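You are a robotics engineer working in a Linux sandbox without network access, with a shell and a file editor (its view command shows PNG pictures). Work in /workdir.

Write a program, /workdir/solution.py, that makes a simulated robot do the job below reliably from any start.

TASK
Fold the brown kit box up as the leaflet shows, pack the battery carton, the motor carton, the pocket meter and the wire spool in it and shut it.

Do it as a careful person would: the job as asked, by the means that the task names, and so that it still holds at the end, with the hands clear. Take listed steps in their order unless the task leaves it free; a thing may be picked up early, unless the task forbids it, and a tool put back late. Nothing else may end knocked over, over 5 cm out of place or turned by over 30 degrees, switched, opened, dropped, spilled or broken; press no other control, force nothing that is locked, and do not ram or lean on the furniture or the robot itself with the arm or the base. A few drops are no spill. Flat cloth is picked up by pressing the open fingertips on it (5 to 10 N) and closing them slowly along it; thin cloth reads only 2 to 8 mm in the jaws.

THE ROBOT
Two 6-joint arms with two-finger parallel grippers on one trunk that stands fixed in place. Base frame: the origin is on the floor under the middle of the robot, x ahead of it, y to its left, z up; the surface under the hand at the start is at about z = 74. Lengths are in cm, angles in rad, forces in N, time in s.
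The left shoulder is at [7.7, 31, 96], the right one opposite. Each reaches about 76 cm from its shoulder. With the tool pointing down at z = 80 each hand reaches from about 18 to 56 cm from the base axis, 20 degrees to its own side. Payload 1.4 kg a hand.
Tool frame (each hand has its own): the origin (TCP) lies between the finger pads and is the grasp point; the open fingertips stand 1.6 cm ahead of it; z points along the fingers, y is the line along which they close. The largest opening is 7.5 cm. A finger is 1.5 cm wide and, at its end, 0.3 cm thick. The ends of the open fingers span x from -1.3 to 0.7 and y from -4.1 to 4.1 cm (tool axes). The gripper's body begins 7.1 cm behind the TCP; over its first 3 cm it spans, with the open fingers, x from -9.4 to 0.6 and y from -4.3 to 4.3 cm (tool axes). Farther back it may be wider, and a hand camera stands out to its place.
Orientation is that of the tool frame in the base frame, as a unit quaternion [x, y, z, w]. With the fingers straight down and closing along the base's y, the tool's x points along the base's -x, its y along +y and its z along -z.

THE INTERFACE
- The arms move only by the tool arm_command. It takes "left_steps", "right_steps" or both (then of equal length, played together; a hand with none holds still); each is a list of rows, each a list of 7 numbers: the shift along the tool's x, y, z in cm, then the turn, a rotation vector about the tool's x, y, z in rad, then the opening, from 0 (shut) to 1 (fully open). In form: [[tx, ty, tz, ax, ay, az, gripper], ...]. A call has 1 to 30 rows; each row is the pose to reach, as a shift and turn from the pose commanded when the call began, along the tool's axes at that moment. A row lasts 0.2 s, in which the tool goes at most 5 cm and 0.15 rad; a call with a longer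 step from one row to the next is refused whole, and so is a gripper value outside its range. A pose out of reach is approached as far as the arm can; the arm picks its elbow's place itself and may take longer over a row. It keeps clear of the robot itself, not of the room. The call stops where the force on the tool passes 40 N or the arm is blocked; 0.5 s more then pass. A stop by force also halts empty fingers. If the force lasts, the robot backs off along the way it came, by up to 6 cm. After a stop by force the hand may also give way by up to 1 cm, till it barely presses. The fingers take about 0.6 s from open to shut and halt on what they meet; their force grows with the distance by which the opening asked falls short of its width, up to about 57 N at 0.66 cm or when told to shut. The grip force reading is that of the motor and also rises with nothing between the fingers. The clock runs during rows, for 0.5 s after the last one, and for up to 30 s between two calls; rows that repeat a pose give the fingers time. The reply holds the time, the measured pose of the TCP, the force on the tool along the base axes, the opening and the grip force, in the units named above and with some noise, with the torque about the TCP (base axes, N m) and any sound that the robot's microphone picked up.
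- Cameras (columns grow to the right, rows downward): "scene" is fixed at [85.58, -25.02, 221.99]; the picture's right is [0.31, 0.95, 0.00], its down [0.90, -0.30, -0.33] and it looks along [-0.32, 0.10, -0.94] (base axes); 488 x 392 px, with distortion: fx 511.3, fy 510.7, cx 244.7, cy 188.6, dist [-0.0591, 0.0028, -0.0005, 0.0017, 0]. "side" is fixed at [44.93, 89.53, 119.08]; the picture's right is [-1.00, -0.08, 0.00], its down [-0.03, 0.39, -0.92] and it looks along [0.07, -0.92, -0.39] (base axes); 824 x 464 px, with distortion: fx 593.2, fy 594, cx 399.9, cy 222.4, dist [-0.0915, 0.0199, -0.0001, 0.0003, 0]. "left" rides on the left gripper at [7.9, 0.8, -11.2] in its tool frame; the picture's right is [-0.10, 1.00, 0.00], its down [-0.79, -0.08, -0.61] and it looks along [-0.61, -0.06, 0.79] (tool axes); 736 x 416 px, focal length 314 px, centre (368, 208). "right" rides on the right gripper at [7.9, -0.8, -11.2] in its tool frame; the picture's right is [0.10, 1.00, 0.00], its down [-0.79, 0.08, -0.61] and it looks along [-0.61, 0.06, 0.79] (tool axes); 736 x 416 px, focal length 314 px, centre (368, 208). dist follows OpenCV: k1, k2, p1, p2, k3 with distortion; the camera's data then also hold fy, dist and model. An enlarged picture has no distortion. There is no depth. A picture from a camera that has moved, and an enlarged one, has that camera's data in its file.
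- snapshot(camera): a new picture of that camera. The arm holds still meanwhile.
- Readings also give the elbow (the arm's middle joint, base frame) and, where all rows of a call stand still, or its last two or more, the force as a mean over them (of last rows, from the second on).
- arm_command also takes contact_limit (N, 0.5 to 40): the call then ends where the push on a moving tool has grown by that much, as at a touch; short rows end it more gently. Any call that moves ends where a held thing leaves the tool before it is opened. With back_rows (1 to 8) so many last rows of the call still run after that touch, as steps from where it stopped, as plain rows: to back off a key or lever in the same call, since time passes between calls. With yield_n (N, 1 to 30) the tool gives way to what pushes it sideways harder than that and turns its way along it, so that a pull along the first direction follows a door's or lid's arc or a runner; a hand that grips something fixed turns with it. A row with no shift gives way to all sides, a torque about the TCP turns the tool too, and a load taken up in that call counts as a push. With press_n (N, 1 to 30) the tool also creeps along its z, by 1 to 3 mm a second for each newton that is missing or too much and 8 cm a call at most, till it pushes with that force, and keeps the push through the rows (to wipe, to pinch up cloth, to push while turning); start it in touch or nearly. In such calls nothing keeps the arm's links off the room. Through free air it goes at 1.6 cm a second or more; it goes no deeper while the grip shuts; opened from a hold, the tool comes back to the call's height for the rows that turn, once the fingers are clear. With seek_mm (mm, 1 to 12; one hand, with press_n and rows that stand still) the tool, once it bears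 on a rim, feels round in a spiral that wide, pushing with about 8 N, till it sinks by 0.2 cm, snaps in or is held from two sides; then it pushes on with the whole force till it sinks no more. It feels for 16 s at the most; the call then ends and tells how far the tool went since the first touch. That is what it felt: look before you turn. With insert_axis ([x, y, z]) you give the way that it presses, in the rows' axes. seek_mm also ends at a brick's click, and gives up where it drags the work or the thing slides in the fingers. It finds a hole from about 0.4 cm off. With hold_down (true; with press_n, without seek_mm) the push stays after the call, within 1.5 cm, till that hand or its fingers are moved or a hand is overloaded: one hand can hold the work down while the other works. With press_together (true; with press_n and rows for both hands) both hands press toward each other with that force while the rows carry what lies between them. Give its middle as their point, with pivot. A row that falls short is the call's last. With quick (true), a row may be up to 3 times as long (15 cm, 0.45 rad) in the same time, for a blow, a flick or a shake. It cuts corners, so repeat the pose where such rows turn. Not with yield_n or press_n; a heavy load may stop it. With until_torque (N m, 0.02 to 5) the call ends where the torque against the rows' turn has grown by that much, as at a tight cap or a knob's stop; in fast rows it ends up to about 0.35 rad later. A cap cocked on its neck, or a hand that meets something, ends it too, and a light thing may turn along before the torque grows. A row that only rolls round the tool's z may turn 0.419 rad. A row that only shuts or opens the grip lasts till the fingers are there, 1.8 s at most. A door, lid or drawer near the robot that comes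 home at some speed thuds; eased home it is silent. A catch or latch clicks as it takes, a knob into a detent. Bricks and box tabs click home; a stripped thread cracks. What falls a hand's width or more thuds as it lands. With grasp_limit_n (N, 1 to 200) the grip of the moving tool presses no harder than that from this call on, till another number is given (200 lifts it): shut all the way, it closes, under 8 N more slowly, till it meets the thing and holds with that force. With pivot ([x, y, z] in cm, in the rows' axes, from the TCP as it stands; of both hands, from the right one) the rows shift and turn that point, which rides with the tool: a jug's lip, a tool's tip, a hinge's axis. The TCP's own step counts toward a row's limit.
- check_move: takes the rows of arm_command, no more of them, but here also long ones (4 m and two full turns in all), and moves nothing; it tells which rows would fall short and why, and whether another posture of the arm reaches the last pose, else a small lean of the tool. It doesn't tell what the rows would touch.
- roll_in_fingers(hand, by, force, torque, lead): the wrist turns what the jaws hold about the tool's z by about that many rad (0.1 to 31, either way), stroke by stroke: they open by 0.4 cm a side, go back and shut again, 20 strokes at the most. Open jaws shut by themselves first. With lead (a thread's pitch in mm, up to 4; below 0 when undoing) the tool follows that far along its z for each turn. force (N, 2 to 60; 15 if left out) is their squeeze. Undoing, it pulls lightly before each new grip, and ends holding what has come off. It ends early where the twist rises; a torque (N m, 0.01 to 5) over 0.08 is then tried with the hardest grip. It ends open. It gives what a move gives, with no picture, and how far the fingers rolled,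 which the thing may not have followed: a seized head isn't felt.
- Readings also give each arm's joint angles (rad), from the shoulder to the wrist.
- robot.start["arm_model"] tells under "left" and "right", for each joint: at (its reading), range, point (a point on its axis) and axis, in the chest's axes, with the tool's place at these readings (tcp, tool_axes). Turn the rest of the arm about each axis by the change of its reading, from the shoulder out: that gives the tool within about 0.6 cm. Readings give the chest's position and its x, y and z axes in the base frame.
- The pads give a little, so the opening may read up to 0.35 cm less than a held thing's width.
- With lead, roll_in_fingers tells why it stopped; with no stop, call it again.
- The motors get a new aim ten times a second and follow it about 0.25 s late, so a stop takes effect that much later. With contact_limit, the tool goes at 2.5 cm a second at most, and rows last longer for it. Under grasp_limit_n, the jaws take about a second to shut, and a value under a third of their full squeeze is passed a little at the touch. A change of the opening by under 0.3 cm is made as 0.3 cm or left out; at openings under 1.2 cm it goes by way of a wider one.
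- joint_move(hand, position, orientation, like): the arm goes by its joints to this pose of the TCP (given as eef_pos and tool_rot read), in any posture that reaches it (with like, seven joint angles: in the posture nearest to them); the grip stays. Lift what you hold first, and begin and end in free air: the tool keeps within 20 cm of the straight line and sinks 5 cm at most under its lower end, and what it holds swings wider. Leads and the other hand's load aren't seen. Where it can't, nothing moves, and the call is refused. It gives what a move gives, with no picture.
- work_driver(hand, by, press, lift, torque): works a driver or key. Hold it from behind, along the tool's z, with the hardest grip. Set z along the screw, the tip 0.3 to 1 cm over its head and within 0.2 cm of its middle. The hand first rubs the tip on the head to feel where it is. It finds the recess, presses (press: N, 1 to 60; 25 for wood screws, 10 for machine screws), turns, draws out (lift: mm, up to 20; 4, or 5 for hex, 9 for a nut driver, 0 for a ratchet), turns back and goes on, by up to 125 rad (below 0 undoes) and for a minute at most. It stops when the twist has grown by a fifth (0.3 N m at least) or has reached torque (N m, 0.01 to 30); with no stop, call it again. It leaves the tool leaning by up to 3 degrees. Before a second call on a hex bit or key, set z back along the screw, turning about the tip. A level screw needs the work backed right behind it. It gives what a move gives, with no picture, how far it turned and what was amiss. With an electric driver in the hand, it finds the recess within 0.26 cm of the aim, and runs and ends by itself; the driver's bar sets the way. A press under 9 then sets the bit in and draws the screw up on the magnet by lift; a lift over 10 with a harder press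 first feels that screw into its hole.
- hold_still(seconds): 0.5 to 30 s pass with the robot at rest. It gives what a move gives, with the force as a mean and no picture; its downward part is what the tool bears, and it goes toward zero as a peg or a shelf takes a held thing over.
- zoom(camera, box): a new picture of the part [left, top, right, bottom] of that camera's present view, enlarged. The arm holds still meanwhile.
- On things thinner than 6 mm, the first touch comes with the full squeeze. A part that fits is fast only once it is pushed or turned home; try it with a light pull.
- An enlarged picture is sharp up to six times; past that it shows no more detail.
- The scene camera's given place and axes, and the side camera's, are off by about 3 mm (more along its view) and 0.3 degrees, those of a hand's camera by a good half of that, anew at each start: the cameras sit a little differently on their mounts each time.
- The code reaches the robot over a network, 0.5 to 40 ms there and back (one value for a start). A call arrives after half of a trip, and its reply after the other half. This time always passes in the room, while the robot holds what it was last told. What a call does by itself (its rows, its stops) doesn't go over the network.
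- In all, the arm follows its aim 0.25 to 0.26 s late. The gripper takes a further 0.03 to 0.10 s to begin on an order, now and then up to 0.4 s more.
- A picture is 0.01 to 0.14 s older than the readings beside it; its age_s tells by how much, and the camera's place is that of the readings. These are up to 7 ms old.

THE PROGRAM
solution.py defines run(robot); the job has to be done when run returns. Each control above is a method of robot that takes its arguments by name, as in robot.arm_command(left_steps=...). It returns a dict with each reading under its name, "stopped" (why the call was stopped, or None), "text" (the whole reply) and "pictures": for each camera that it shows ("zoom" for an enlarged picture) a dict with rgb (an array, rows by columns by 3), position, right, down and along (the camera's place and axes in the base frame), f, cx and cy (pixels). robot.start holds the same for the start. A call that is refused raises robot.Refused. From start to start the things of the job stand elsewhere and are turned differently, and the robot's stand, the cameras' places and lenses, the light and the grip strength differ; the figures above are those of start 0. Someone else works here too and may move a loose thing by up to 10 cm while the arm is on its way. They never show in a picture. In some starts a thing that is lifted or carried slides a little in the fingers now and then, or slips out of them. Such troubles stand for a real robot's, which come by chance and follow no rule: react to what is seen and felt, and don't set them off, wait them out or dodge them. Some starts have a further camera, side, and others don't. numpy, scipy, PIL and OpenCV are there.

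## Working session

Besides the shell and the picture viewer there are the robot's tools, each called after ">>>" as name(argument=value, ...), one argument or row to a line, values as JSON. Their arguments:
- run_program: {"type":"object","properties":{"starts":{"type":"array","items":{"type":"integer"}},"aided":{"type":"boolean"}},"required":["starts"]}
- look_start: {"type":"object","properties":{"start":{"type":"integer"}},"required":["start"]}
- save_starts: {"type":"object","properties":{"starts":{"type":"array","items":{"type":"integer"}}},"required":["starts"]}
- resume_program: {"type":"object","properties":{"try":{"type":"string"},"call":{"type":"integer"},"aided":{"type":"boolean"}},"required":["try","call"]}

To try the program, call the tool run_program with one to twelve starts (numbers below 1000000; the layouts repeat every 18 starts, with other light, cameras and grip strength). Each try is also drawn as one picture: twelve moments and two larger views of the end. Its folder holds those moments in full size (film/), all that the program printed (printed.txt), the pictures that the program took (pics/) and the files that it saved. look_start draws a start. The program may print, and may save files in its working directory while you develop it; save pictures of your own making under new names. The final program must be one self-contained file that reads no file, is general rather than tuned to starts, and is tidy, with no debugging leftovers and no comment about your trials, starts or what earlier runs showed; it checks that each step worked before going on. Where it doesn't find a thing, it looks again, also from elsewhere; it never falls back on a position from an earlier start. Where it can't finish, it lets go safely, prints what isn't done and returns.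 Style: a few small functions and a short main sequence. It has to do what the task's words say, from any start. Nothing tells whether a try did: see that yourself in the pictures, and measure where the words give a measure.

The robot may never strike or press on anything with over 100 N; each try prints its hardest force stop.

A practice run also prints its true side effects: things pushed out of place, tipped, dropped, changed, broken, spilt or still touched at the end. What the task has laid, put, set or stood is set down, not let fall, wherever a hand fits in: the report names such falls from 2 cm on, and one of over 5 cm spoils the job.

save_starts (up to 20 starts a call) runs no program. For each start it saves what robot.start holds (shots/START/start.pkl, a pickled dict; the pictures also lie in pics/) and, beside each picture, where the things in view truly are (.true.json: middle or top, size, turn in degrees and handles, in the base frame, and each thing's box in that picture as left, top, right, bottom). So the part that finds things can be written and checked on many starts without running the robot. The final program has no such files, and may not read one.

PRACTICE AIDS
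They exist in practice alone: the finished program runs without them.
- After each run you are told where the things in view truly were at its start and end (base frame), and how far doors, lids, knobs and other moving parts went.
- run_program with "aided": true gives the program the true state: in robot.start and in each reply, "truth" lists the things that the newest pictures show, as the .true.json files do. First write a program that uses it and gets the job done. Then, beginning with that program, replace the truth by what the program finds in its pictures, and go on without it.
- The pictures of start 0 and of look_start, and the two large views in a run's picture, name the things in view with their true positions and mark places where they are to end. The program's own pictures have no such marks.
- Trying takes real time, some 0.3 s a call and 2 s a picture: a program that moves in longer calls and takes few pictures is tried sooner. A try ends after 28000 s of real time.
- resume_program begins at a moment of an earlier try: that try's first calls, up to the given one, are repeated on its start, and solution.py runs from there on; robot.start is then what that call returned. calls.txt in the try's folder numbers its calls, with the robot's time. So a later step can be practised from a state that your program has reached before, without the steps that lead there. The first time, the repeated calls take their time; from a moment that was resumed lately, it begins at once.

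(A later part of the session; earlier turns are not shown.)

```bash
cd /workdir; cat dev/pre.py
```

```text
VL=rx(-33)@rz(-90)@DOWN; VR=rx(33)@rz(90)@DOWN
WORK=(39,-7,0)
def park(b):
    at=lambda p:G((np.array(p)-b.O)@b.RB,b.RB.T@DOWN,0)
    up={h:b.cur(h,TIP).but(F=(0,0,0),M=(0,0,0)) for h in b.A}
    b.move(**{h:[u,u.but(p=(*u.p[:2],max(u.p[2],9))),at((32,28 if h=='left' else -48,90))] for h,u in up.items()},v=20,w=.7)
def look(b,tag):
    park(b);b.r.snapshot(camera='scene');b.move(left=b.cur('left'));b.rep(tag);b.setbox()
def drag(b,x,y,yaw):
    P=G((0,-5,.3),DOWN,1);b.move(right=[P.by(0,0,3)]);b.move(right=P.but(F=(0,0,-10)),v=4,hold=1);b.rep('d','right')
    O,RB=np.array([x,y,74.]),rz(yaw);E=P.but(p=(O+RB@P.p-b.O)@b.RB,R=b.RB.T@RB@DOWN,F=(0,0,-10))
    for t,v in((.25,2),(.5,6),(.75,2),(1,6)):
        b.move(right=E.but(p=P.p+(E.p-P.p)*t),v=v,hold=1);b.rep('d','right')
    b.O,b.RB=O,RB;b.move(right=[P,P.by(0,0,3)],v=6);b.rep('d','right')
def press(b,h,P,F=15):
    c=b.cur(h,TIP).but(F=(0,0,0),M=(0,0,0));b.move(**{h:[c,c.but(p=(*c.p[:2],max(7,c.p[2]))),P.but(p=(*P.p[:2],7)),P.by(0,0,1)]})
    P=P.but(F=(0,0,-F));b.move(**{h:[P.but(F=(0,0,-2)),P]},v=4);return P

Z=np.array([0,0,1.])
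def start(robot):
    b=Bot(robot,CAL17); b.setbox()
    drag(b,*WORK);look(b,'dragged')
    if b.r.G is not None: b.O=np.array([40.3,-3.6,74]);b.RB=rz(1)
    H=press(b,'left',G((6,-1,.3),rx(-43)@rz(-15)@DOWN),12)
    return b,H
def tip(b,h):
    p,R=b.pose(h);return (p+R@b.A[h].off-b.O)@b.RB
X=np.array([1.,0,0]);Y=np.array([0,1.,0])
def hop(b,h,P,z=8,**k):
    c=b.cur(h,P.off).but(F=(0,0,0),M=(0,0,0));b.move(**{h:[c,c.but(p=(*c.p[:2],max(z,c.p[2]))),P.but(p=(*P.p[:2],max(z,P.p[2]))),P]},**k)
def lift(b,h,H,hinge,n,L,end,N=5,yaw=0):
    """friction lift; n=+1 pushes toward +y"""
    o='left' if h=='right' else 'right';hinge=np.array(hinge,float);out=lambda t:np.array([0,-n*np.cos(t*D),np.sin(t*D)])
    P=G(hinge+L*out(0)+.2*Z,rz(yaw)@rx(58*n)@DOWN)
    aim=(H.p-P.p)*[1,1,0];aim=aim/(aim[1]*n)-n*Y
    hop(b,h,P.by(0,-n,1));b.move(**{h:[P.by(0,-.7*n,0,F=-Z),P.but(F=2*n*Y-Z)]},v=3,hold=1)
    b.move(**{h:P.but(F=N*(n*Y+aim)-Z),o:H.but(F=H.F-.6*N*(n*Y+aim))},hold=1);b.rep('push',h)
    b.move(**{h:[P.but(p=hinge+L*out(t)+.2*Z,F=N*(aim-out(t))+min(1,t/8)*out(t+90)) for t in range(3,end+1,3)]},v=4,hold=10);b.rep('lift',h)
    b.move(**{h:P.but(p=hinge+(L+1.5)*out(end)),o:H});b.rep('rel')
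def err(b,h):
    A=b.A[h];q=np.array(b.last[h+'_joint angles'])[J];(p,R),(p0,R0)=A.fk(A.qc)[:2],A.fk(q)[:2]
    return 'err %.1f rot %.2f dq %s'%(np.linalg.norm(p-p0),np.linalg.norm(rvec(R.T@R0)),A.qc-q)

def grip(b,h): return 'gap%.2f f%.1f'%(b.last[h+'_finger_gap'],b.last[h+'_finger_force'])
def rote(b,h): return 'r%.1f,%.1f,%.1f'%tuple(rvec(b.pose(h)[1]@b.goal(h)[1].T)@b.RB/D)
def Mh(t): return 90*D*min(t,.41*t+8.6)
def go(b,h,tag,g,lim=None,hold=0,**k):
    b.move(**{h:g},hold=hold,opts=dict(grasp_limit_n=lim) if lim else {},**k)
    if tag: b.rep(tag+' '+grip(b,h)+' '+rote(b,h)+' '+err(b,h)[:8],h)
    return b.last[h+'_finger_gap']
def wait(b,t): b.last=b.r.hold_still(seconds=t)
class Crease:
    def __init__(s,b,h,at,out,L,R0,lean,k=0): s.__dict__.update(locals());s.at=np.array([*at,.28]);s.out=np.array(out,float);s.ax=np.cross(out,Z);s.tip=R0[:,0]*np.sign(R0[:,0]@np.cross(R0[:,1],Z))*0
    def jaw(s,f,gap,P,M=0,shut=None,a=0,tilt=None):
        if tilt is None: tilt=5+s.k*max(0,f-10)
        R=rodr(s.ax*f*D)@s.R0@ry(-tilt)
        return G(s.at-a*s.out,R,(gap if shut is None else shut)/7.5,-P*Z+P*np.clip(f/200,0,.15)*s.lean,(.4 if tilt>0 else -.2,-np.sign(s.R0[:,1]@s.out)*gap/2,1.8),M*s.ax)
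    def lift(s,top=35,z=7):
        b,h,jaw,L=s.b,s.h,s.jaw,s.L;W=L+2.5
        hop(b,h,jaw(8,W,0,a=1.3).by(0,0,1.5),z=z);b.move(**{h:jaw(-2,W,0,a=1.3).by(0,0,.8)})
        b.move(**{h:[jaw(-2,W,2,-W,a=1.3),jaw(-2,W,16,-8*W,a=1.3)]},v=4)
        go(b,h,'close',[jaw(-2.5,W-d,16,-8*(W-d),a=1.3-d/2) for d in np.arange(.4,2.5,.4)],30,1)
        go(b,h,'',[jaw(-3,L,26,-35),jaw(-3,L,26,-25,L-1)],18,3)
        go(b,h,'f20',[jaw(9,L,26,18,L-1),jaw(20,L,24,28,L-1)],w=.25)
        gap=go(b,h,'top',jaw(top,L,20,40,L-1),w=.4);wait(b,3)
        go(b,h,'open',[jaw(top,gap,10),jaw(top,L+.9,8),jaw(0,L+.9,8)])
    def fold(s,top,tilt,k):
        b,h,jaw,L=s.b,s.h,s.jaw,s.L
        for n in range(3):
            gap=go(b,h,'shut',[jaw(0,L+.9,22),jaw(0,L-.5,22,0,0)],20,8 if n else 3)
            if gap<L-1.6: break
            t=47+np.arccos(min(gap/L,1))/D;gap=go(b,h,'f47',[jaw(25,gap,18,25,0,tilt=5+15*k),jaw(47,gap,14,Mh(t)-15,0,tilt=5+37*k)],w=.4);wait(b,3)
            go(b,h,'open',[jaw(47,gap,10,tilt=5+37*k),jaw(47,L+.9,8,tilt=5+37*k),jaw(0,L+.9,8)])
        go(b,h,'tilt',[jaw(0,gap,10,0,gap+1),jaw(0,gap+1,10,tilt=tilt)])
        go(b,h,'grip',[jaw(0,gap+1,18,tilt=tilt),jaw(0,.3,18,45,0,tilt=tilt)],200,3)
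        for f in(25,45,top): go(b,h,'F%d'%f,jaw(f,.3,13,Mh(90+f)*.9,0,tilt=tilt),w=.4)
        wait(b,4);b.rep('held',h)
        go(b,h,'',[jaw(25,.3,10,25,0,tilt=tilt),jaw(0,.3,8,0,0,tilt=tilt),jaw(0,2,3,tilt=tilt)]);go(b,h,'up',jaw(5,3,0,tilt=max(tilt,15)).by(0,0,5.5))
def sides(b):
    hop(b,'left',G((-3,33,12),VL))
    c=Crease(b,'right',(8.85,-4),X,4.5,rz(90)@DOWN,X);c.lift(z=3);c.fold(62,10,.1)
    b.setbox()
    c=Crease(b,'right',(-8.85,6),-X,4.5,rz(90)@DOWN,X,.85);c.lift();c.fold(54,42,.85)
def drag2(b,x,y,yaw):
    P=G((0,-5,.3),DOWN,1);hop(b,'right',P.by(0,0,1),z=4);b.move(right=P.but(F=(0,0,-10)),v=4)
    O,RB=np.array([x,y,74.]),rz(yaw);E=P.but(p=(O+RB@P.p-b.O)@b.RB,R=b.RB.T@RB@DOWN,F=(0,0,-10))
    d=(E.p-P.p)/np.linalg.norm(E.p-P.p)*3.5;b.move(right=[P.but(F=E.F+d),E.but(F=E.F+d)],v=5,hold=1);b.rep('d','right')
    c=b.cur('right').but(p=tip(b,'right')*[1,1,0]+.3*Z,F=(0,0,-2));b.move(right=[c,c.by(0,0,3,F=(0,0,0))],v=6)
def start2(robot):
    b=Bot(robot,CAL17); b.setbox()
    drag2(b,37,-6,0);look(b,'dragged')
    if b.r.G is not None: b.O=np.array([37,-6,74.]);b.RB=rz(0)
    return b
def other(h): return 'left' if h=='right' else 'right'
def hold(b,h,y,N=14,x=0):
    P=G((x,y,.3),VR if h=='right' else VL,1,off=(.4,0,1.8));hop(b,h,P.by(0,0,1),z=8)
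    P=P.but(F=(0,0,-N));b.move(**{h:[P.but(F=(0,0,-2)),P]},v=4);return P
def ear(b,h,sx,sy,top=135,r=4.2):
    o=other(h);H=G((sx*8.7,-sy*4.5,.3),ry(sx*3)@(VR if sy>0 else VL),.6,off=(.4,0,1.8))
    R=VL if sy>0 else VR;c=np.array([sx*8.9,sy*8.8,2.4])
    def at(t,gap=.7,k=1):
        d=np.array([-sx*np.sin(t*D),sy*np.cos(t*D),0]);n=np.array([sx*np.cos(t*D),sy*np.sin(t*D),0])
        return G(c+r*d+gap*n,R,0,-n*k*2)
    hop(b,o,H.by(sx*.6,0,.6),z=6.5);go(b,o,'hold',[H.but(g=0),H.but(g=0,F=(0,0,-10))],200,2,v=3)
    hop(b,h,at(-30,2,0),z=6.5)
    for t in range(45,top+1,45): b.move(**{h:[at(u) for u in range(t-45 if t>45 else -27,t+1,9)]},v=6);b.rep('ear%d'%t,h)
    wait(b,3);b.rep('w',h)
    b.move(**{h:[at(t,1,0) for t in (top-20,top-40,top-60)]+[at(top-65,1.2,0).by(0,0,4.5)]},v=8)
    b.move(**{o:[H,H.by(sx*.5,0,6)]});b.rep('rel')
def ears(b):
    for h,sy in(('right',-1),('left',1)):
        b.setbox();hop(b,h,G((0,sy*18,10),VL if sy>0 else VR))
        for sx in(1,-1): b.setbox();ear(b,h,sx,sy)
def dyz(t): return np.array([0,np.cos(t*D),np.sin(t*D)])
def chain(t,f,a): return np.array([0,9.15,.14])+4.82*dyz(t)+.69*dyz(t+f)+a*dyz(t+2*f)
def upto96(robot):
    b=start2(robot);sides(b);look(b,'sides');ears(b);look(b,'ears');return b
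def roll(t,f,beta,mode):
    psi=t+2*f;C=chain(t,f,3.1);n=dyz(psi+90);cr=lambda a,c:np.cross(a,c)[0];O=chain(0,0,0)-5.51*Y
    M1,M2=.9*Mh(t),.9*Mh(f)*min(1,t/40);F=n*M2/3.9;rest=M1-cr(C-O,F);L=C-.35*n;gap=0 if mode==0 else 6;M=0*X
    e=dyz(beta-90)
    if mode==2:
        w=dyz(t-90);gap=(.15-(L-O)@w)/(e@w);T=L+gap*e
        if beta>=t: T=O+4.8*dyz(t)+.15*w;gap=(T-L)@e
        FT=-w*rest/((T-O)@dyz(t));M=np.cross(T-L,FT);F=F+FT
    else: F=F+dyz(psi)*np.clip(rest/cr(C-O,dyz(psi)),-.3*M2/3.75,.4*M2/3.75)
    return G(L,rx(beta-90)@DOWN,gap/7.5,F,(.1,-gap/2,1.8),M)
def front1(b,h='left'):
    c=Crease(b,h,(0,13.9),Y,5.3,DOWN,-Y*0,.6);c.lift(top=38);b.move(left=b.cur(h).by(0,0,6,F=(0,0,0)));b.rep('up')
    b.zoom('side',b.O+b.RB@[0,10,3],14)
def fold2(s,top=35,k=0):
    b,h,jaw,L=s.b,s.h,s.jaw,s.L;tilt=5+k*(top-10)
    for n in range(3):
        gap=go(b,h,'shut',[jaw(0,L+.9,22),jaw(0,L-.5,22,0,0)],20,8 if n else 3)
        if gap<L-1.6: break
        gap=go(b,h,'f47',[jaw(25,gap,18,20,0),jaw(45,gap,14,25,0)],w=.4);wait(b,3)
        go(b,h,'open',[jaw(45,gap,10),jaw(45,L+.9,8),jaw(0,L+.9,8)])
    go(b,h,'',[jaw(0,gap,10,0,gap+1),jaw(0,gap+1,10,tilt=tilt)])
    go(b,h,'grip',[jaw(0,gap+1,16,tilt=tilt),jaw(0,.3,16,30,0,tilt=tilt)],200,3)
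    go(b,h,'twist',jaw(top,.3,12,50,0,tilt=tilt),w=.4);wait(b,3)
    go(b,h,'back',[jaw(0,.3,8,15,0,tilt=tilt),jaw(0,1.5,3,tilt=tilt),jaw(0,1.5,0,tilt=tilt).by(0,0,.5)])
    go(b,h,'up',jaw(5,3,0,tilt=max(tilt,15)).by(0,0,5.5))
def flatten(b,sx,top=162):
    h='right';u=lambda t:np.array([sx*np.cos(t*D),0,np.sin(t*D)]);O=np.array([sx*8.65,-4,.14]);R=rx(20)@rz(90)@DOWN
    def at(t,k=1,out=0):
        r=3.9-(t-90)/140;F=k*min(22+.26*t,.85*max(t-72,0))/r*(u(t+90)-.35*u(t)*np.clip((t-90)/20,0,1))
        return G(O+r*u(t)+(.45+out)*u(t-90),R,0,F,(.3,0,1.8))
    hop(b,h,at(90,0,2.3),z=6.5);H=hold(b,'left',6,16,-sx*2)
    for ts in((90,100),(110,120),(130,140),(150,top)):
        gs=[at(t) for t in ts];b.move(right=gs,left=H,v=4);b.rep('s%d'%ts[-1],h)
    wait(b,4);b.rep('w',h)
    b.move(right=[at(140,.6),at(120,.3),at(100,0),at(90,0,1),at(90,0,1).by(0,0,3)],v=5);b.rep('rel')
    b.move(left=[H.but(F=0*X),H.by(0,3,8,F=0*X)])
def sides2(b):
    hop(b,'left',G((-3,33,12),VL))
    for sx in(1,-1):
        k=0.1 if sx>0 else .85;c=Crease(b,'right',(sx*8.85,-4 if sx>0 else 6),sx*X,4.5,rz(90)@DOWN,X,k);c.lift(z=3 if sx>0 else 7);fold2(c,k=k);b.setbox();flatten(b,sx);hop(b,'left',G((-3,33,12),VL));b.setbox()
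def flatten2(b,sx,top=157,gap=1.6):
    h='right';T=[90,110,130,140,148,157]
    def at(t,k=1,g=0):
        gap=1.6;g=g or gap;c,s=-np.cos(t*D),np.sin(t*D);x=min(4.8*c+.14*s-gap,2.9*c/s-.14/s);z=2.9 if t<128 else min(2.9,x*s/c+.14/c)
        F=k*np.array([-sx*np.interp(t,T,[1.5,3.5,5,5.5,4.5,3.5] if sx>0 else [1.5,3.5,5,7,7,7]),0,-np.interp(t,T,[0,.5,2,10,17,23])])
        return G((sx*(8.65-x-gap/2),-3.5,z+.14),VR,g/7.5,F,(.3,0,1.8))
    hop(b,h,at(90,0,4).by(sx*1.3,0,0),z=6.5)
    H=G((-sx*3.5,4,.3),rx(-40)@rz(-90)@DOWN,.5,off=(.4,0,1.8));hop(b,'left',H.by(0,0,1),z=8);H=H.but(F=-16*Z);b.move(left=[H.but(F=-2*Z),H],v=4)
    for ts in((90,100,110,120,130),(140,),(148,),(top,)):
        b.move(right=[at(t) for t in ts],v=4);b.rep('s%d'%ts[-1]+grip(b,h),h)
    wait(b,4);b.rep('w',h)
    b.move(right=[at(140,.5,2),at(120,.3,3),at(95,0,3),at(95,0,3).by(0,0,3.5)],v=5);b.rep('rel')
    b.move(left=[H.but(F=0*X),H.by(0,3,8,F=0*X)])
def sides3(b):
    hop(b,'left',G((-3,33,12),VL))
    for sx in(1,-1):
        k=0.1 if sx>0 else .85;c=Crease(b,'right',(sx*8.85,-4 if sx>0 else 6),sx*X,4.5,rz(90)@DOWN,X,k);c.lift(z=3 if sx>0 else 7);fold2(c,k=k);b.setbox();flatten2(b,sx);hop(b,'left',G((-3,33,12),VL));b.setbox()

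def sides4(b):
    hop(b,'left',G((-3,33,12),VL))
    for sx in(1,-1):
        k=0.1 if sx>0 else .85;c=Crease(b,'right',(sx*8.85,-4 if sx>0 else 6),sx*X,4.5,rz(90)@DOWN,X,k);c.lift(z=3 if sx>0 else 7);fold2(c,k=k);b.setbox()
    flatten2(b,-1);hop(b,'left',G((-3,33,12),VL));b.setbox()
def holdfar(b,y=0,N=18):
    h='right';R=ry(-2)@rx(43)@rz(90)@DOWN;s=np.sign(R[0,1])
    at=lambda gap,F:G((3.7,y,.3),R,gap/7.5,(0,0,-F),(.4,-s*gap/2,1.8))
    hop(b,h,at(7.5,0).by(0,0,1),z=8);b.move(right=[at(7.5,2),at(7.5,N)],v=4)
    go(b,h,'holdfar',[at(g,N) for g in(7,6.5,6,5.5,5.1)],200,2);return at(5.1,N)
def precrease(b):
    h='left';c=Crease(b,h,(1,13.7),Y,5.5,DOWN,-Y*0,.6);c.lift(top=38);L=c.L;jaw=c.jaw
    gap=go(b,h,'shut',[jaw(0,L+.9,22),jaw(0,L-.5,22,0,0)],20,3)
    gap=go(b,h,'f47',[jaw(25,gap,18,20,0),jaw(45,gap,14,25,0)],w=.4);wait(b,3)
    go(b,h,'open',[jaw(45,gap,10),jaw(45,L+.9,8),jaw(0,L+.9,8)])
    b.move(left=jaw(0,L+.9,0).by(0,0,7));b.rep('up')
def pushover(b,H,x=2,top=150):
    h='left'
    def at(t,k=1,out=0):
        a=3.5;p=np.array([x,13.97,.14])+.69*dyz(t/3)+a*dyz(t)+(.45+out)*dyz(t-90)
        return G(p,rx(np.interp(t,[60,120],[-25,-10]))@DOWN,0,k*np.interp(t,[40,90,150],[3,6,6.5])*dyz(max(t,70)+90))
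    hop(b,h,at(40,0).by(0,3,0),z=6)
    for t in range(60,top+1,30):
        gs=[at(u) for u in range(t-20,t+1,10)];b.move(left=gs,right=H.but(F=H.F-.5*gs[-1].F[1]*Y),v=4);b.rep('p%d'%t,h)
    wait(b,3);b.rep('w',h)
    b.move(left=[at(top-20,.3),at(top-50,0),at(70,0,1),at(60,0,2)],right=H,v=5);b.rep('rel')
def upto125(robot):
    b=start2(robot);sides4(b);look(b,'sides');ears(b);look(b,'ears');precrease(b);b.zoom('side',b.O+b.RB@[0,10,3],14);b.setbox();return b,holdfar(b)
def wall(t,w,psi,a,out=.14): return np.array([0,9.15,.14])+4.82*dyz(t)+.69*dyz(t+w)+a*dyz(t+psi)+out*dyz(t+psi-90)
def vjaw(T,beta,gap,F,M=0,x=1): return G(T+x*X,rx(beta-90)@DOWN,gap/7.5,F,(.1,gap/2,1.8),M*X)
def front2(b,H):
    h='left';O=np.array([0,9.15,.14])
    def step(tag,gs,v=4,w=.4,hold=0): b.move(left=gs,right=H.but(F=H.F-.5*gs[-1].F[1]*Y),v=v,w=w,hold=hold);b.rep(tag+' '+grip(b,h)+' '+rote(b,h),h)
    def lead(t,k=1):
        gap=np.interp(t,[20,70],[0,4.4]);psi=np.interp(t,[0,15],[17,30]);L=wall(t,psi/5,psi,3.2,.2);F=k*np.interp(t,[0,10],[1,4])*dyz(t+psi+90)
        return vjaw(L-gap*dyz(122),32,gap,F,np.cross(gap*dyz(122),F)[0])
    P=lead(0,0).but(p=(1,17.8,.25))
    hop(b,h,P.by(0,3,.6),z=5);b.move(left=[P.by(0,2,0,F=-Z),P.but(F=-2*Y-Z)],v=4);b.rep('under',h)
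    for t in(30,60,90): step('t%d'%t,[lead(u) for u in range(t-20,t+1,10)])
    b.zoom('side',b.O+b.RB@[0,10,3],14)
    def pinch(psi,k=1):
        w=max(psi/5,(psi-60)*.75);a=3.6;L=wall(90,w,psi,a)
        if L[2]<2.2: a=(wall(90,w,psi,0)[2]-2.2)/-dyz(90+psi)[2];L=wall(90,w,psi,a)
        T=np.array([0,9.33,min(4.3,L[2])]);e=L-T;beta=np.degrees(np.arctan2(e[2],e[1]))%360-90
        FL=k*34/(a+.3)*dyz(psi+180);zT=4.3 if beta<89 else 4.8;FT=-Y*max(0,(36-np.cross(L-O,FL)[0])/(zT-.14))
        return vjaw(T,beta,np.linalg.norm(e),FL+FT,np.cross(e,FL)[0]-FT[1]*(zT-T[2]))
    for psi in(55,75,95,115,135,155,170):
        step('psi%d'%psi,[pinch(psi-10),pinch(psi)])
        if psi in(95,135,170): b.zoom('side',b.O+b.RB@[0,10,3],14)
    go(b,h,'shut',pinch(180).but(g=0),200,4)
    go(b,h,'open',G((1,8.5,2),DOWN,.5));b.move(left=G((1,8.5,8),DOWN,.5));b.rep('up');b.zoom('side',b.O+b.RB@[0,10,3],14)
def upto116(robot):
    b=start2(robot);sides4(b);look(b,'sides');ears(b);look(b,'ears')
    c=Crease(b,'left',(1,13.7),Y,5.5,DOWN,-Y*0,.6);c.lift(top=38);b.move(left=c.jaw(0,6.4,0).by(0,0,7));b.setbox();return b
def lift_front(b,y0=13.1,top=43,x=-1):
    h='left';E=19.27
    def jaw(f,gap,P,M=0,shut=None,y=y0,lean=0):
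        tilt=5+.6*max(0,f-10)
        return G((x,y,.28),rx(f)@DOWN@ry(-tilt),(gap if shut is None else shut)/7.5,-P*Z-lean*Y,(.4,-gap/2,1.8),M*X)
    L=E-y0;W=7.5;s=lambda gap:y0-(gap-L)/2
    hop(b,h,jaw(8,W,0,y=s(W)).by(0,0,1.5),z=7);b.move(left=jaw(-2,W,0,y=s(W)).by(0,0,.8))
    b.move(left=[jaw(-2,W,2,-W,y=s(W)),jaw(-2,W,16,-8*W,y=s(W))],v=4)
    go(b,h,'close',[jaw(-2.5,g,16,-8*g,y=s(g)) for g in np.linspace(W,L,5)[1:]],30,1)
    go(b,h,'sq',[jaw(-3,L,26,-35),jaw(-3,L,26,-25,L-1,lean=4)],19,3)
    go(b,h,'f12',[jaw(6,L,26,22,L-1,lean=4),jaw(12,L,24,35,L-1,lean=4)],w=.25)
    go(b,h,'f20',[jaw(20,L-.3,24,40,L-1,lean=3)],w=.25)
    go(b,h,'f31',jaw(31,L-.6,20,40,L-1.1),w=.4);gap=go(b,h,'top',jaw(top,L-.9,20,40,L-1.3),w=.4);wait(b,3)
    go(b,h,'open',[jaw(top,gap,10),jaw(top,L+.9,8),jaw(0,L+.9,8)]);b.move(left=jaw(0,L+.9,0).by(0,0,7));b.setbox()
def upto107(robot):
    b=start2(robot);sides4(b);look(b,'sides');ears(b);look(b,'ears');return b

def under(b):
    h='right';R=ry(-3)@VR
    W=G((-8.75,2,2.3),R,.4,off=(.2,0,1.8));P=vjaw(np.array([0,17.6,.3]),32,0,0*X)
    hop(b,'left',P.by(0,5,.8),z=8)
    hop(b,h,W,z=7);go(b,h,'gripwall',W.but(g=0),25,3)
    go(b,h,'raised',W.by(0,0,2.8,g=0),v=5,hold=1)
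    b.move(left=[P.by(0,3,.3),P.but(F=-Z)],v=5);b.rep('under','left')
    b.zoom('side',b.O+b.RB@[0,10,3],14)
    go(b,h,'down',W.by(0,0,.7,g=0),v=4);go(b,h,'open',W.by(0,0,.7),hold=1)
def front3(b,H):
    h='left';O=np.array([0,9.15,.14])
    def step(tag,gs,v=4,w=.4,hold=0): b.move(left=gs,right=H.but(F=H.F-.5*gs[-1].F[1]*Y),v=v,w=w,hold=hold);b.rep(tag+' '+grip(b,h)+' '+rote(b,h),h)
    def lead(t,k=1):
        gap=np.interp(t,[20,70],[0,4.4]);psi=np.interp(t,[0,15],[0,10]);L=wall(t,psi/2,psi,3.0,.2);F=k*np.interp(t,[0,10],[1,4])*dyz(t+psi+90)
        return vjaw(L-gap*dyz(122),32,gap,F,np.cross(gap*dyz(122),F)[0])
    for t in(30,60,90): step('t%d'%t,[lead(u) for u in range(t-20,t+1,10)])
    def pinch(psi,k=1):
        w=min(psi-10,95);a=3.3;L=wall(90,w,psi,a)
        if L[2]<2.2: a=(wall(90,w,psi,0)[2]-2.2)/-dyz(90+psi)[2];L=wall(90,w,psi,a)
        T=np.array([0,9.33,min(4.3,L[2])]);e=L-T;beta=np.degrees(np.arctan2(e[2],e[1]))%360-90
        FL=k*34/(a+.5)*dyz(psi+180);zT=4.3 if beta<89 else 4.8;FT=-Y*max(0,(36-np.cross(L-O,FL)[0])/(zT-.14))
        return vjaw(T,beta,np.linalg.norm(e),FL+FT,np.cross(e,FL)[0]-FT[1]*(zT-T[2]))
    for psi in(35,55,75,95,115,135):
        step('psi%d'%psi,[pinch(psi-10),pinch(psi)])
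        if psi in(95,135): b.zoom('side',b.O+b.RB@[0,10,3],14)
    low=lambda z,gap,F,M=0:vjaw(np.array([0,9.4,z]),90,gap,-F*Z-2*Y,M+F*gap/2)
    step('l1',[low(2,3.6,12,12)]);step('l2',[low(1,3.9,18,12),low(.3,3.9,18,12)],hold=2)
    step('l3',[low(.3,3,6,8),low(.4,2.3,2,4)])
    P=low(.45,1,0);go(b,h,'shut',P.but(g=0),200,4);b.say(b.last['text'][-400:-200].replace('\n',' '))
    go(b,h,'ease',P.but(g=0,F=-2*Y-2*Z),10,6)
    go(b,h,'open',G((1,8.5,1),DOWN,.5));b.move(left=G((1,8.5,8),DOWN,.5));b.rep('up');b.zoom('side',b.O+b.RB@[0,10,3],14)
def upto138(robot):
    b=upto107(robot);under(b);front3(b,holdfar(b));return b

def dr(t): return np.array([0,-np.cos(t*D),np.sin(t*D)])
def lidpt(bw,l,u,out=0): return np.array([0,-9.15,.14])+4.8*dr(bw)+u*dr(bw+l)+out*dr(bw+l-90)
def seat(b):
    h='left';b.move(left=b.cur(h).by(0,5,0),right=b.cur('right').but(F=0*X,g=.8));hop(b,'right',G((0,-22,9),VR))
    P=G((0,8.6,5.1),rz(-90)@DOWN,0);hop(b,h,P.by(0,0,1),z=7)
    for F in(10,20,27): go(b,h,'seat%d'%F,P.but(F=-F*Z),v=3,hold=2);b.say([l for l in b.last['text'].split('\n') if 'lick' in l])
    go(b,h,'off',[P,P.by(0,0,2)])
def clamp(b):
    h='left';C=G((0,8.8,.9),DOWN,.45);hop(b,h,C,z=6.5);C=C.but(g=0);go(b,h,'clamp',C,200,3);return C
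def raise_lid(b,C):
    h='right';R=rz(-30)@rx(58)@DOWN;P=G((0,-33,.6),R,0)
    hop(b,h,P.by(0,-5,.5),z=8)
    go(b,'left','lifted',C.but(p=C.p+3.5*Z,R=rx(-4)@DOWN),v=5,hold=1)
    go(b,h,'under',P.by(0,0,-.2),v=6);b.zoom('side',b.O+b.RB@[0,-10,3],30)
    H=C.but(F=-10*Z,M=100*X);go(b,'left','held',[C,H],v=5)
    def at(bw,l,u,yaw,lean,k=1):
        return G(lidpt(bw,l,u,.35)-X*min(3,bw/6),rz(yaw)@rx(lean)@DOWN,0,k*33/(u+4.3)*dr(bw+l+90))
    for gs in([(6,5,19,-30,58),(11,11,18.5,-30,58),(16,21,18,-30,58)],[(18,28,17,-30,58),(20,36,15.5,-28,60)],[(27,32,13,-24,62),(36,28,10,-20,62)],[(45,25,8,-15,60),(55,24,6.5,-10,58)],[(65,23,5.5,-10,56),(75,24,5,-10,54)],[(85,26,4.6,-10,52),(92,33,4.5,-10,50),(92,47,4.5,-10,45)]):
        gs=[at(*g) for g in gs];b.move(right=gs,left=H.but(F=-14*Z-gs[-1].F[1]*Y,M=140*X),v=8);b.rep('r',h,'left')
    wait(b,3);b.zoom('side',b.O+b.RB@[0,-5,10],30)
    b.move(right=[at(75,30,5,-10,54,.3),at(55,22,7,-10,58,0),at(40,15,14,-20,62,0),at(36,15,23,-30,55,0)],left=H,v=12);b.rep('left','left');return H
def ear2(b,sx,top=152,r=4.2):
    h='right';sy=-1;c=np.array([sx*8.7,sy*8.8,2.4])
    def at(t,gap=.7,k=1):
        d=np.array([-sx*np.sin(t*D),sy*np.cos(t*D),0]);n=np.array([sx*np.cos(t*D),sy*np.sin(t*D),0])
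        return G(c+r*d+gap*n,VR,0,-n*k*2)
    hop(b,h,at(60,1,0),z=6.5);go(b,h,'ear',[at(u) for u in np.linspace(70,top,10)],v=6);wait(b,3);b.rep('w',h)
    b.move(right=[at(t,1,0) for t in (top-20,top-40,top-60,top-75)]+[at(top-80,1.2,0).by(0,0,4.5)],v=8);b.rep('rel')
def upto170(robot):
    b=upto138(robot);seat(b);b.setbox();C=clamp(b);b.move(left=C.but(F=-10*Z,M=100*X));ear2(b,1);ear2(b,-1);b.H=raise_lid(b,C);b.C=C;return b

def carry(b,x,y,yaw):
    C=b.C;b.move(left=C.by(0,0,.4));b.O=np.array([x,y,74.]);b.RB=rz(yaw)
    b.move(left=[C.by(0,0,.4),C,b.H],v=10,w=.5,hold=1);b.rep('carried','left')
def lidang(b,d=(39,17)):
    if b.r.G is not None or 'lid' not in b.truth(): return d
    T=b.truth();v=(np.array(T['lid']['pivot'])-b.O)@b.RB;return np.degrees(np.arctan2(v[2]-.14,-v[1]-9.15)),T['lid']['now']
def wing(b,sx,bw,l,top=152,tau=15):
    h='right';u=dr(bw+l);n=dr(bw+l+90)
    def at(t,gap=0,M=0,back=0):
        w=sx*X*np.cos(t*D)+n*np.sin(t*D);z=-(u*np.cos(tau*D)+w*np.sin(tau*D));x=-w*np.cos(tau*D)+u*np.sin(tau*D)
        return G(lidpt(bw,l,13.5)+sx*8.23*X+2.5*w-back*z,np.array([x,np.cross(z,x),z]).T,gap/7.5,M=M*np.cross(sx*X,n))
    t0=0 if sx>0 else 20;P=at(t0,7,0,3.8);b.move(right=[P.by(*(-sx*5*n)),P,at(t0,7)] if sx>0 else [at(80,4,0,5.5).by(*n),at(50,4,0,5.5).by(*n),P,at(t0,7)]);go(b,h,'grip',[at(t0,1.5),at(t0)],200,3);b.zoom('side',b.O+b.RB@lidpt(bw,l,12),25)
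    for ts in((30,45,60,75,90),(105,120,135,top)): go(b,h,'t%d'%ts[-1],[at(t,0,35) for t in ts],w=.6);b.rep('','left')
    wait(b,3);b.zoom('side',b.O+b.RB@lidpt(bw,l,12),25)
    b.move(right=[at(135,0,25),at(115,0,10),at(95),at(92,2.5)],hold=2);go(b,h,'out',at(92,2.5,0,5.5))
    return at
def flap(b,bw,l,top=100,tau=20):
    h='right'
    def at(t,gap=0,M=0,back=0,drop=0):
        e=bw+l-drop;w=dr(e+t);z=-(w*np.cos(tau*D)-X*np.sin(tau*D));x=-(X*np.cos(tau*D)+w*np.sin(tau*D))
        return G(lidpt(bw-drop/2,l-drop/2,17.35)+1.3*w-back*z,np.array([x,np.cross(z,x),z]).T,gap/7.5,M=-M*X)
    return at
def doflap(b,at):
    h='right';b.move(right=[at(0,5,0,4.5),at(0,5)]);go(b,h,'grip',at(0),200,3)
    for ts in((10,20,30),(45,60,75),(90,100)): go(b,h,'t%d'%ts[-1],[at(t,0,35,0,t/5) for t in ts],w=.6)
    wait(b,3);b.zoom('side',b.O+b.RB@[0,-15,12],25)
    b.move(right=[at(80,0,20,0,16),at(55,0,0,0,5),at(50,3,0,0,5)],hold=2);go(b,h,'out',at(50,3,0,4.5,5))
def upto201(robot):
    b=upto170(robot);carry(b,40,1,-28);a=lidang(b);b.say(a)
    wing(b,1,*a);carry(b,41,0,-12);a=lidang(b);b.say(a);wing(b,-1,*a);a=lidang(b);doflap(b,flap(b,*a));return b
```

```bash
cd /workdir; cat dev/k3.py dev/k4.py dev/rec.py dev/dry.py mk L; cat dev/viz.py
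```

```text
def carry(b,x,y,yaw):
    C=b.C;b.move(left=C.by(0,0,.4));b.O=np.array([x,y,74.]);b.RB=rz(yaw)
    b.move(left=[C.by(0,0,.4),C,b.H],v=10,w=.5,hold=1);b.rep('carried','left')
def lidang(b,d=(39,17)):
    if b.r.G is not None or 'lid' not in b.truth(): return d
    T=b.truth();v=(np.array(T['lid']['pivot'])-b.O)@b.RB;return np.degrees(np.arctan2(v[2]-.14,-v[1]-9.15)),T['lid']['now']
def wing(b,sx,bw,l,top=152,tau=15):
    h='right';u=dr(bw+l);n=dr(bw+l+90)
    def at(t,gap=0,M=0,back=0):
        w=sx*X*np.cos(t*D)+n*np.sin(t*D);z=-(u*np.cos(tau*D)+w*np.sin(tau*D));x=-w*np.cos(tau*D)+u*np.sin(tau*D)
        return G(lidpt(bw,l,13.5)+sx*8.23*X+2.5*w-back*z,np.array([x,np.cross(z,x),z]).T,gap/7.5,M=M*np.cross(sx*X,n))
    t0=0 if sx>0 else 20;P=at(t0,7,0,3.8);b.move(right=[P.by(*(-sx*5*n)),P,at(t0,7)] if sx>0 else [at(80,4,0,5.5).by(*n),at(50,4,0,5.5).by(*n),P,at(t0,7)]);go(b,h,'grip',[at(t0,1.5),at(t0)],200,3);b.zoom('side',b.O+b.RB@lidpt(bw,l,12),25)
    for ts in((30,45,60,75,90),(105,120,135,top)): go(b,h,'t%d'%ts[-1],[at(t,0,35) for t in ts],w=.6);b.rep('','left')
    wait(b,3);b.zoom('side',b.O+b.RB@lidpt(bw,l,12),25)
    b.move(right=[at(135,0,25),at(115,0,10),at(95),at(92,2.5)],hold=2);go(b,h,'out',at(92,2.5,0,5.5))
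    return at
def flap(b,bw,l,top=100,tau=20):
    h='right'
    def at(t,gap=0,M=0,back=0,drop=0):
        e=bw+l-drop;w=dr(e+t);z=-(w*np.cos(tau*D)-X*np.sin(tau*D));x=-(X*np.cos(tau*D)+w*np.sin(tau*D))
        return G(lidpt(bw-drop/2,l-drop/2,17.35)+1.3*w-back*z,np.array([x,np.cross(z,x),z]).T,gap/7.5,M=-M*X)
    return at
def doflap(b,at):
    h='right';b.move(right=[at(0,5,0,4.5),at(0,5)]);go(b,h,'grip',at(0),200,3)
    for ts in((10,20,30),(45,60,75),(90,100)): go(b,h,'t%d'%ts[-1],[at(t,0,35,0,t/5) for t in ts],w=.6)
    wait(b,3);b.zoom('side',b.O+b.RB@[0,-15,12],25)
    b.move(right=[at(80,0,20,0,16),at(55,0,0,0,5),at(50,3,0,0,5)],hold=2);go(b,h,'out',at(50,3,0,4.5,5))
def main(robot):
    b=upto170(robot);carry(b,40,1,-28);a=lidang(b);b.say(a)
    wing(b,1,*a);carry(b,41,0,-12);a=lidang(b);b.say(a);wing(b,-1,*a);a=lidang(b);doflap(b,flap(b,*a));b.zoom('side',b.O+b.RB@[0,-10,10],30)
def heard(b): return str([l for l in b.last['text'].split('\n') if 'eard' in l])
def pushA(bw,l,u,lean,gap=0,N=None,FB=0,x=-1):
    N=30/(u+4.8*np.cos(l*D)*(l<30)) if N is None else N
    return G(lidpt(bw,l,u,.3)+x*X,rx(lean)@DOWN,gap/7.5,N*dr(bw+l+90)+FB*Y,(.1,gap/2,1.8),-FB*gap*np.sin(lean*D)*-X)
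def stop(y,z,lean,gap,F): return G((0,y,z),rx(-lean)@DOWN,gap/7.5,-F*Y,(.1,gap/2,1.8))
def vee(l,N,FB,gap=7.3,zB=3.2):
    B=np.array([0,-9.29,zB]);O=lidpt(90,l,0,.2);d=dr(90+l);k=(O-B)@d;u=-k+np.sqrt(k*k-(O-B)@(O-B)+gap*gap);e=O+u*d-B
    FA=N*dr(180+l)
    return G(B-X,rx(np.degrees(np.arctan2(e[2],e[1])))@DOWN,gap/7.5,FA+FB*Y,(.1,-gap/2,1.8),np.cross(e,FA))
def lidnow(b):
    p,R=b.pose('right');A=(p+R@[.1,3.65,1.8]-b.O)@b.RB;d=A-lidpt(90,0,0);return 90-np.degrees(np.arctan2(d[2]-.2,d[1]))
def shut(b):
    h='right';H=b.H;pic=lambda:b.zoom('side',b.O+b.RB@[0,0,7],22)
    b.move(right=[G((-2,-33,20),rx(25)@DOWN),G((-2,-32,12),rx(55)@DOWN),pushA(24,16,15,62,N=0)])
    for gs in([(30,22,13,62),(38,24,10,62),(47,24,8,60),(57,24,6.5,58)],[(67,23,5.5,58),(77,23,5.3,60,3),(86,24,5.2,62,6),(90,26,5.2,64,7.3,3)]):
        gs=[pushA(*g) for g in gs];b.move(right=gs,left=H.but(F=-14*Z-gs[-1].F[1]*Y,M=140*X),v=8);b.rep('r',h,'left')
    go(b,h,'vee',vee(32,2.5,3),v=3);pic()
    S=lambda F:stop(9.3,3.7,60,2.4,F)
    go(b,'left','roll',[stop(9.3,.9,0,.9,3),stop(9.3,.9,0,2.4,4),stop(9.3,3.5,10,2.4,4),S(4)],v=4)
    b.move(right=[vee(l,3,3) for l in(40,48,56,64)],left=S(5),v=4,w=.3,hold=1);b.rep('c %.0f'%lidnow(b),h,'left');pic()
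    horn=lambda y,z,F:G((0,y,z),rx(-17)@DOWN,0,-F*Y,(.1,-.3,1.8))
    b.move(left=S(0).by(0,1,0),right=vee(64,3,1),v=4)
    go(b,'left','horn %.0f'%lidnow(b),[stop(13,4.5,60,2,0),horn(13,8.3,0)]);pic()
    b.move(left=[horn(10.3,8.3,0),horn(9,8.3,3),horn(7.2,8.3,7)],right=vee(65,4,5),v=3,hold=2);b.rep('tuck %.0f'%lidnow(b),h,'left');pic()
    for l,N,y,z in((75,8,7.8,5.9),(83,13,8.3,5.7)):
        b.move(right=vee(l,N,5),left=horn(y,z,6),v=3,w=.2,hold=2);b.rep('down %.0f'%lidnow(b)+heard(b),h,'left');pic()
    b.move(left=[horn(12,6,0),horn(12,10,0)],right=vee(85,10,1));b.rep('off %.0f'%lidnow(b)+heard(b),h)
    P=G((0,7,5.1),rx(-17)@DOWN,0);b.move(left=[P.by(0,0,4),P,P.but(F=-12*Z)],v=4,hold=3);b.rep('press'+heard(b),'left');wait(b,5);pic()
    b.move(right=vee(88,0,0).by(0,-6,6),left=[P,P.by(0,5,6)]);wait(b,5);b.rep('end');pic()
def main(robot):
    b=upto201(robot);shut(b)
class Rec:
    """dev only: records replies; replays the first N of an earlier try when resuming"""
    def __init__(s,robot,resume):
        s.r=robot;s.Refused=robot.Refused;s.rec=[robot.start];s.old=[];s.G=robot.G if type(robot).__name__=='Fake' else None
        if resume and s.G is None: s.old=pickle.load(open(resume[0],'rb'))[:resume[1]+1];s.rec=s.old[:1]
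        s.start=s.rec[0]
    def __getattr__(s,n):
        def f(**k):
            r=s.old[len(s.rec)] if len(s.rec)<len(s.old) else getattr(s.r,n)(**k)
            s.rec.append(r);return r
        return f
    def live(s): return len(s.rec)>=len(s.old)
def run(robot):
    R=Rec(robot,RESUME)
    try: main(R)
    except RuntimeError as e:
        if R.G is not None: raise
        print('ERR',e)
    finally:
        if R.G is None: pickle.dump(R.rec,open('rec.pkl','wb'))
"""Kinematic dry run of solution.py: python3 dev/dry.py START"""
import sys,pickle,json,os,numpy as np,runpy
def spheres(A,q,g):
    p,R,ax,P=A.fk(q);S=[];h=g*3.75
    for s in(-1,1):
        for x,y,z,r in((.1,.1,1.3,.4),(-.3,.3,0,.9),(-1,.5,-2,1.3),(-.5,1,-4.5,1.3),(-3,1,-4.3,1.3),(-6,1,-5.8,1.2),(-8.3,1,-6.3,1.2),(-.5,1,-6.3,1.2)): S.append((*(p+R@[x,s*(h+y),z]),r))
        for x in(-.9,-4.4,-8): S.append((*(p+R@[x,s*2.8,-8]),1.7))
    for z in(-10,-13,-16,-19): S.append((*(p+R@[-4.4,0,z]),3))
    for x,r in((1,.9),(3,.9),(5,.9),(8.6,1.9)): S.append((*(p+R@[x,(.8 if A.h=='left' else -.8)*x/8,-12]),r))
    W=p+R@[-4.4,0,-16.6];u=(P[4]-W)/np.linalg.norm(P[4]-W)
    for t in(4,7): S.append((*(W+u*t),3))
    S.append((*((P[3]+P[4])/2),3.2))
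    for t in np.linspace(0,1,7): S.append((*(P[3]+(P[2]-P[3])*t),4))
    for t in np.linspace(0,.7,5): S.append((*(P[2]+(P[1]-P[2])*t),4))
    return np.array(S)
NM=['finger']*8+['body']*3+['finger']*8+['body']*3+['motor']*4+['bracket']*3+['cam']+['wrist']*3+['fore']*7+['upper']*5
WORST=[99,'']
def gaps(SL,SR):
    d=(np.linalg.norm(SL[:,None,:3]-SR[None,:,:3],axis=2)-SL[:,None,3]-SR[None,:,3]);i,j=np.unravel_index(d.argmin(),d.shape);d=d.min()
    if d<WORST[0]: WORST[:]=d,f'L {NM[i]} {SL[i].round(0)} R {NM[j]} {SR[j].round(0)}'
    f=lambda S:(np.linalg.norm(np.maximum(np.abs(S[:-5,:3]-[6,0,85.5])-[11.5,42,3.8],0),axis=1)-S[:-5,3]).min()
    t=lambda S:(np.delete(S,[0,1,11,12],0)@[0,0,1,-1]).min()-74
    return d,f(SL),f(SR),t(SL),t(SR)
class Fake:
    class Refused(Exception): pass
    def __init__(s,st,ns):
        s.start=pickle.load(open(f'/workdir/shots/{st}/start.pkl','rb'));d={}
        for c in s.start['pictures']:
            for t in json.load(open(f'/workdir/shots/{st}/pics/000_{c}.true.json'))['things']: d[t['name']]=t
        s.start['truth']=list(d.values());s.n=0;s.G=[]
        s.A={h:ns['Arm'](s.start['arm_model'],h,np.zeros((4,6))) for h in('left','right')};s.ns=ns
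    def reply(s):
        r=dict(s.start);r['text']=''
        for h,A in s.A.items(): r[h+'_joint angles']=np.insert(A.q,2,0).tolist();r[h+'_finger_gap']=A.g*7.5
        return r
    def arm_command(s,**kw):
        s.n+=1;hs=[h for h in s.A if h+'_steps' in kw];st={h:s.A[h].fk(s.A[h].q)[:2] for h in hs};G=[]
        for i in range(len(kw[hs[0]+'_steps'])):
            for h in hs:
                A=s.A[h];r=np.array(kw[h+'_steps'][i]);p,R=st[h];p0,R0=A.fk(A.q)[:2];p,R=p+R@r[:3],R@s.ns['rodr'](r[3:6])
                if np.linalg.norm(p-p0)>5 or np.linalg.norm(s.ns['rvec'](R@R0.T))>.15: print('call',s.n,'row too long',i)
                A.q,e=A.ik(p,R,A.q);A.g=r[6]
            G.append(gaps(*[spheres(A,A.q,A.g) for A in s.A.values()]))
        G=np.min(G,0)
        s.G.append([s.n,*G])
        return s.reply()
    def zoom(s,**k): s.n+=1;return dict(s.start,pictures={'zoom':s.start['pictures']['scene']})
    def snapshot(s,**k): s.n+=1;return s.start
    def hold_still(s,**k): s.n+=1;return s.reply()
if __name__=='__main__':
    ns=runpy.run_path('/workdir/solution.py');os.chdir('/workdir/tmp');F=Fake(int(sys.argv[1]),ns)
    try: ns['run'](F)
    finally:
        G=np.array(F.G);print(WORST[1])
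        for i,n in enumerate('arm-arm plateL plateR tableL tableR'.split(),1): k=G[:,i].argmin();print(n,'min %.1f at call %d;'%(G[k,i],G[k,0]),'calls under:',G[G[:,i]<(1.5 if i<4 else .3),0].astype(int)[:12])
    os.system('grep "IK short" log.txt | head -5')
#!/bin/bash
# mk NAME START [TRY CALL]
cd /workdir; R=None; [ -n "$3" ] && R="('$(ls -d /workdir/runs/$3*)/rec.pkl',$4)"
(cat dev/base2.py dev/cals.py dev/rec.py; echo "RESUME=$R"; cat dev/pre.py dev/$1.py) > solution.py; python3 dev/dry.py ${2:-17} 2>&1 | grep -v "^ " | tail -8
#!/bin/bash
# show log of the newest try and make a sheet of its pictures
d=$(ls -d /workdir/runs/* | sort | tail -1); [ -n "$1" ] && d=$(ls -d /workdir/runs/$1*|tail -1); echo $d; cat $d/log.txt 2>/dev/null; tail -5 $d/printed.txt
python3 - <<PY
import sys;sys.path.insert(0,'/workdir/dev')
from viz import *
f=[x for x in sorted(glob.glob('$d/pics/*.png')) if '/000_' not in x]
if f: sheet(f[-${2:-9}:],'/workdir/tmp/a.png',3,.62,.7)
PY
import json,cv2,numpy as np,glob,sys
sys.path.insert(0,'/workdir/dev')
from base0 import project,rz
def load(f):
    c={k:(np.array(v) if isinstance(v,list) else v) for k,v in json.load(open(f[:-4]+'.json')).items()}
    c['rgb']=cv2.imread(f)[:,:,::-1].copy(); return c
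def ortho(c,O,R,xr,yr,s,z=0):
    xs=np.arange(xr[0],xr[1],1/s);ys=np.arange(yr[1],yr[0],-1/s)
    X,Y=np.meshgrid(xs,ys);P=O+np.c_[X.ravel(),Y.ravel(),np.full(X.size,z)]@R.T
    uv=project(c,P).astype(np.float32).reshape(*X.shape,2)
    im=cv2.remap(c['rgb'],uv[...,0],uv[...,1],cv2.INTER_CUBIC)
    H,W=c['rgb'].shape[:2]
    return im,(uv[...,0]>1)&(uv[...,0]<W-2)&(uv[...,1]>1)&(uv[...,1]<H-2)
def sheet(files,out,cols=3,scale=1.0,gain=None):
    ims=[cv2.imread(f) for f in files]
    h=max(i.shape[0] for i in ims);w=max(i.shape[1] for i in ims)
    o=[]
    for f,i in zip(files,ims):
        if gain: i=(255*(i/255.)**gain).astype(np.uint8)
        c=np.zeros((h,w,3),np.uint8);c[:i.shape[0],:i.shape[1]]=i
        c=cv2.resize(c,None,fx=scale,fy=scale,interpolation=cv2.INTER_AREA if scale<1 else cv2.INTER_CUBIC)
        cv2.putText(c,f.split('/')[-1][:-4],(3,14),0,.5,(0,255,255),1);o.append(c)
    while len(o)%cols:o.append(o[0]*0)
    cv2.imwrite(out,np.vstack([np.hstack(o[k:k+cols]) for k in range(0,len(o),cols)]))
```

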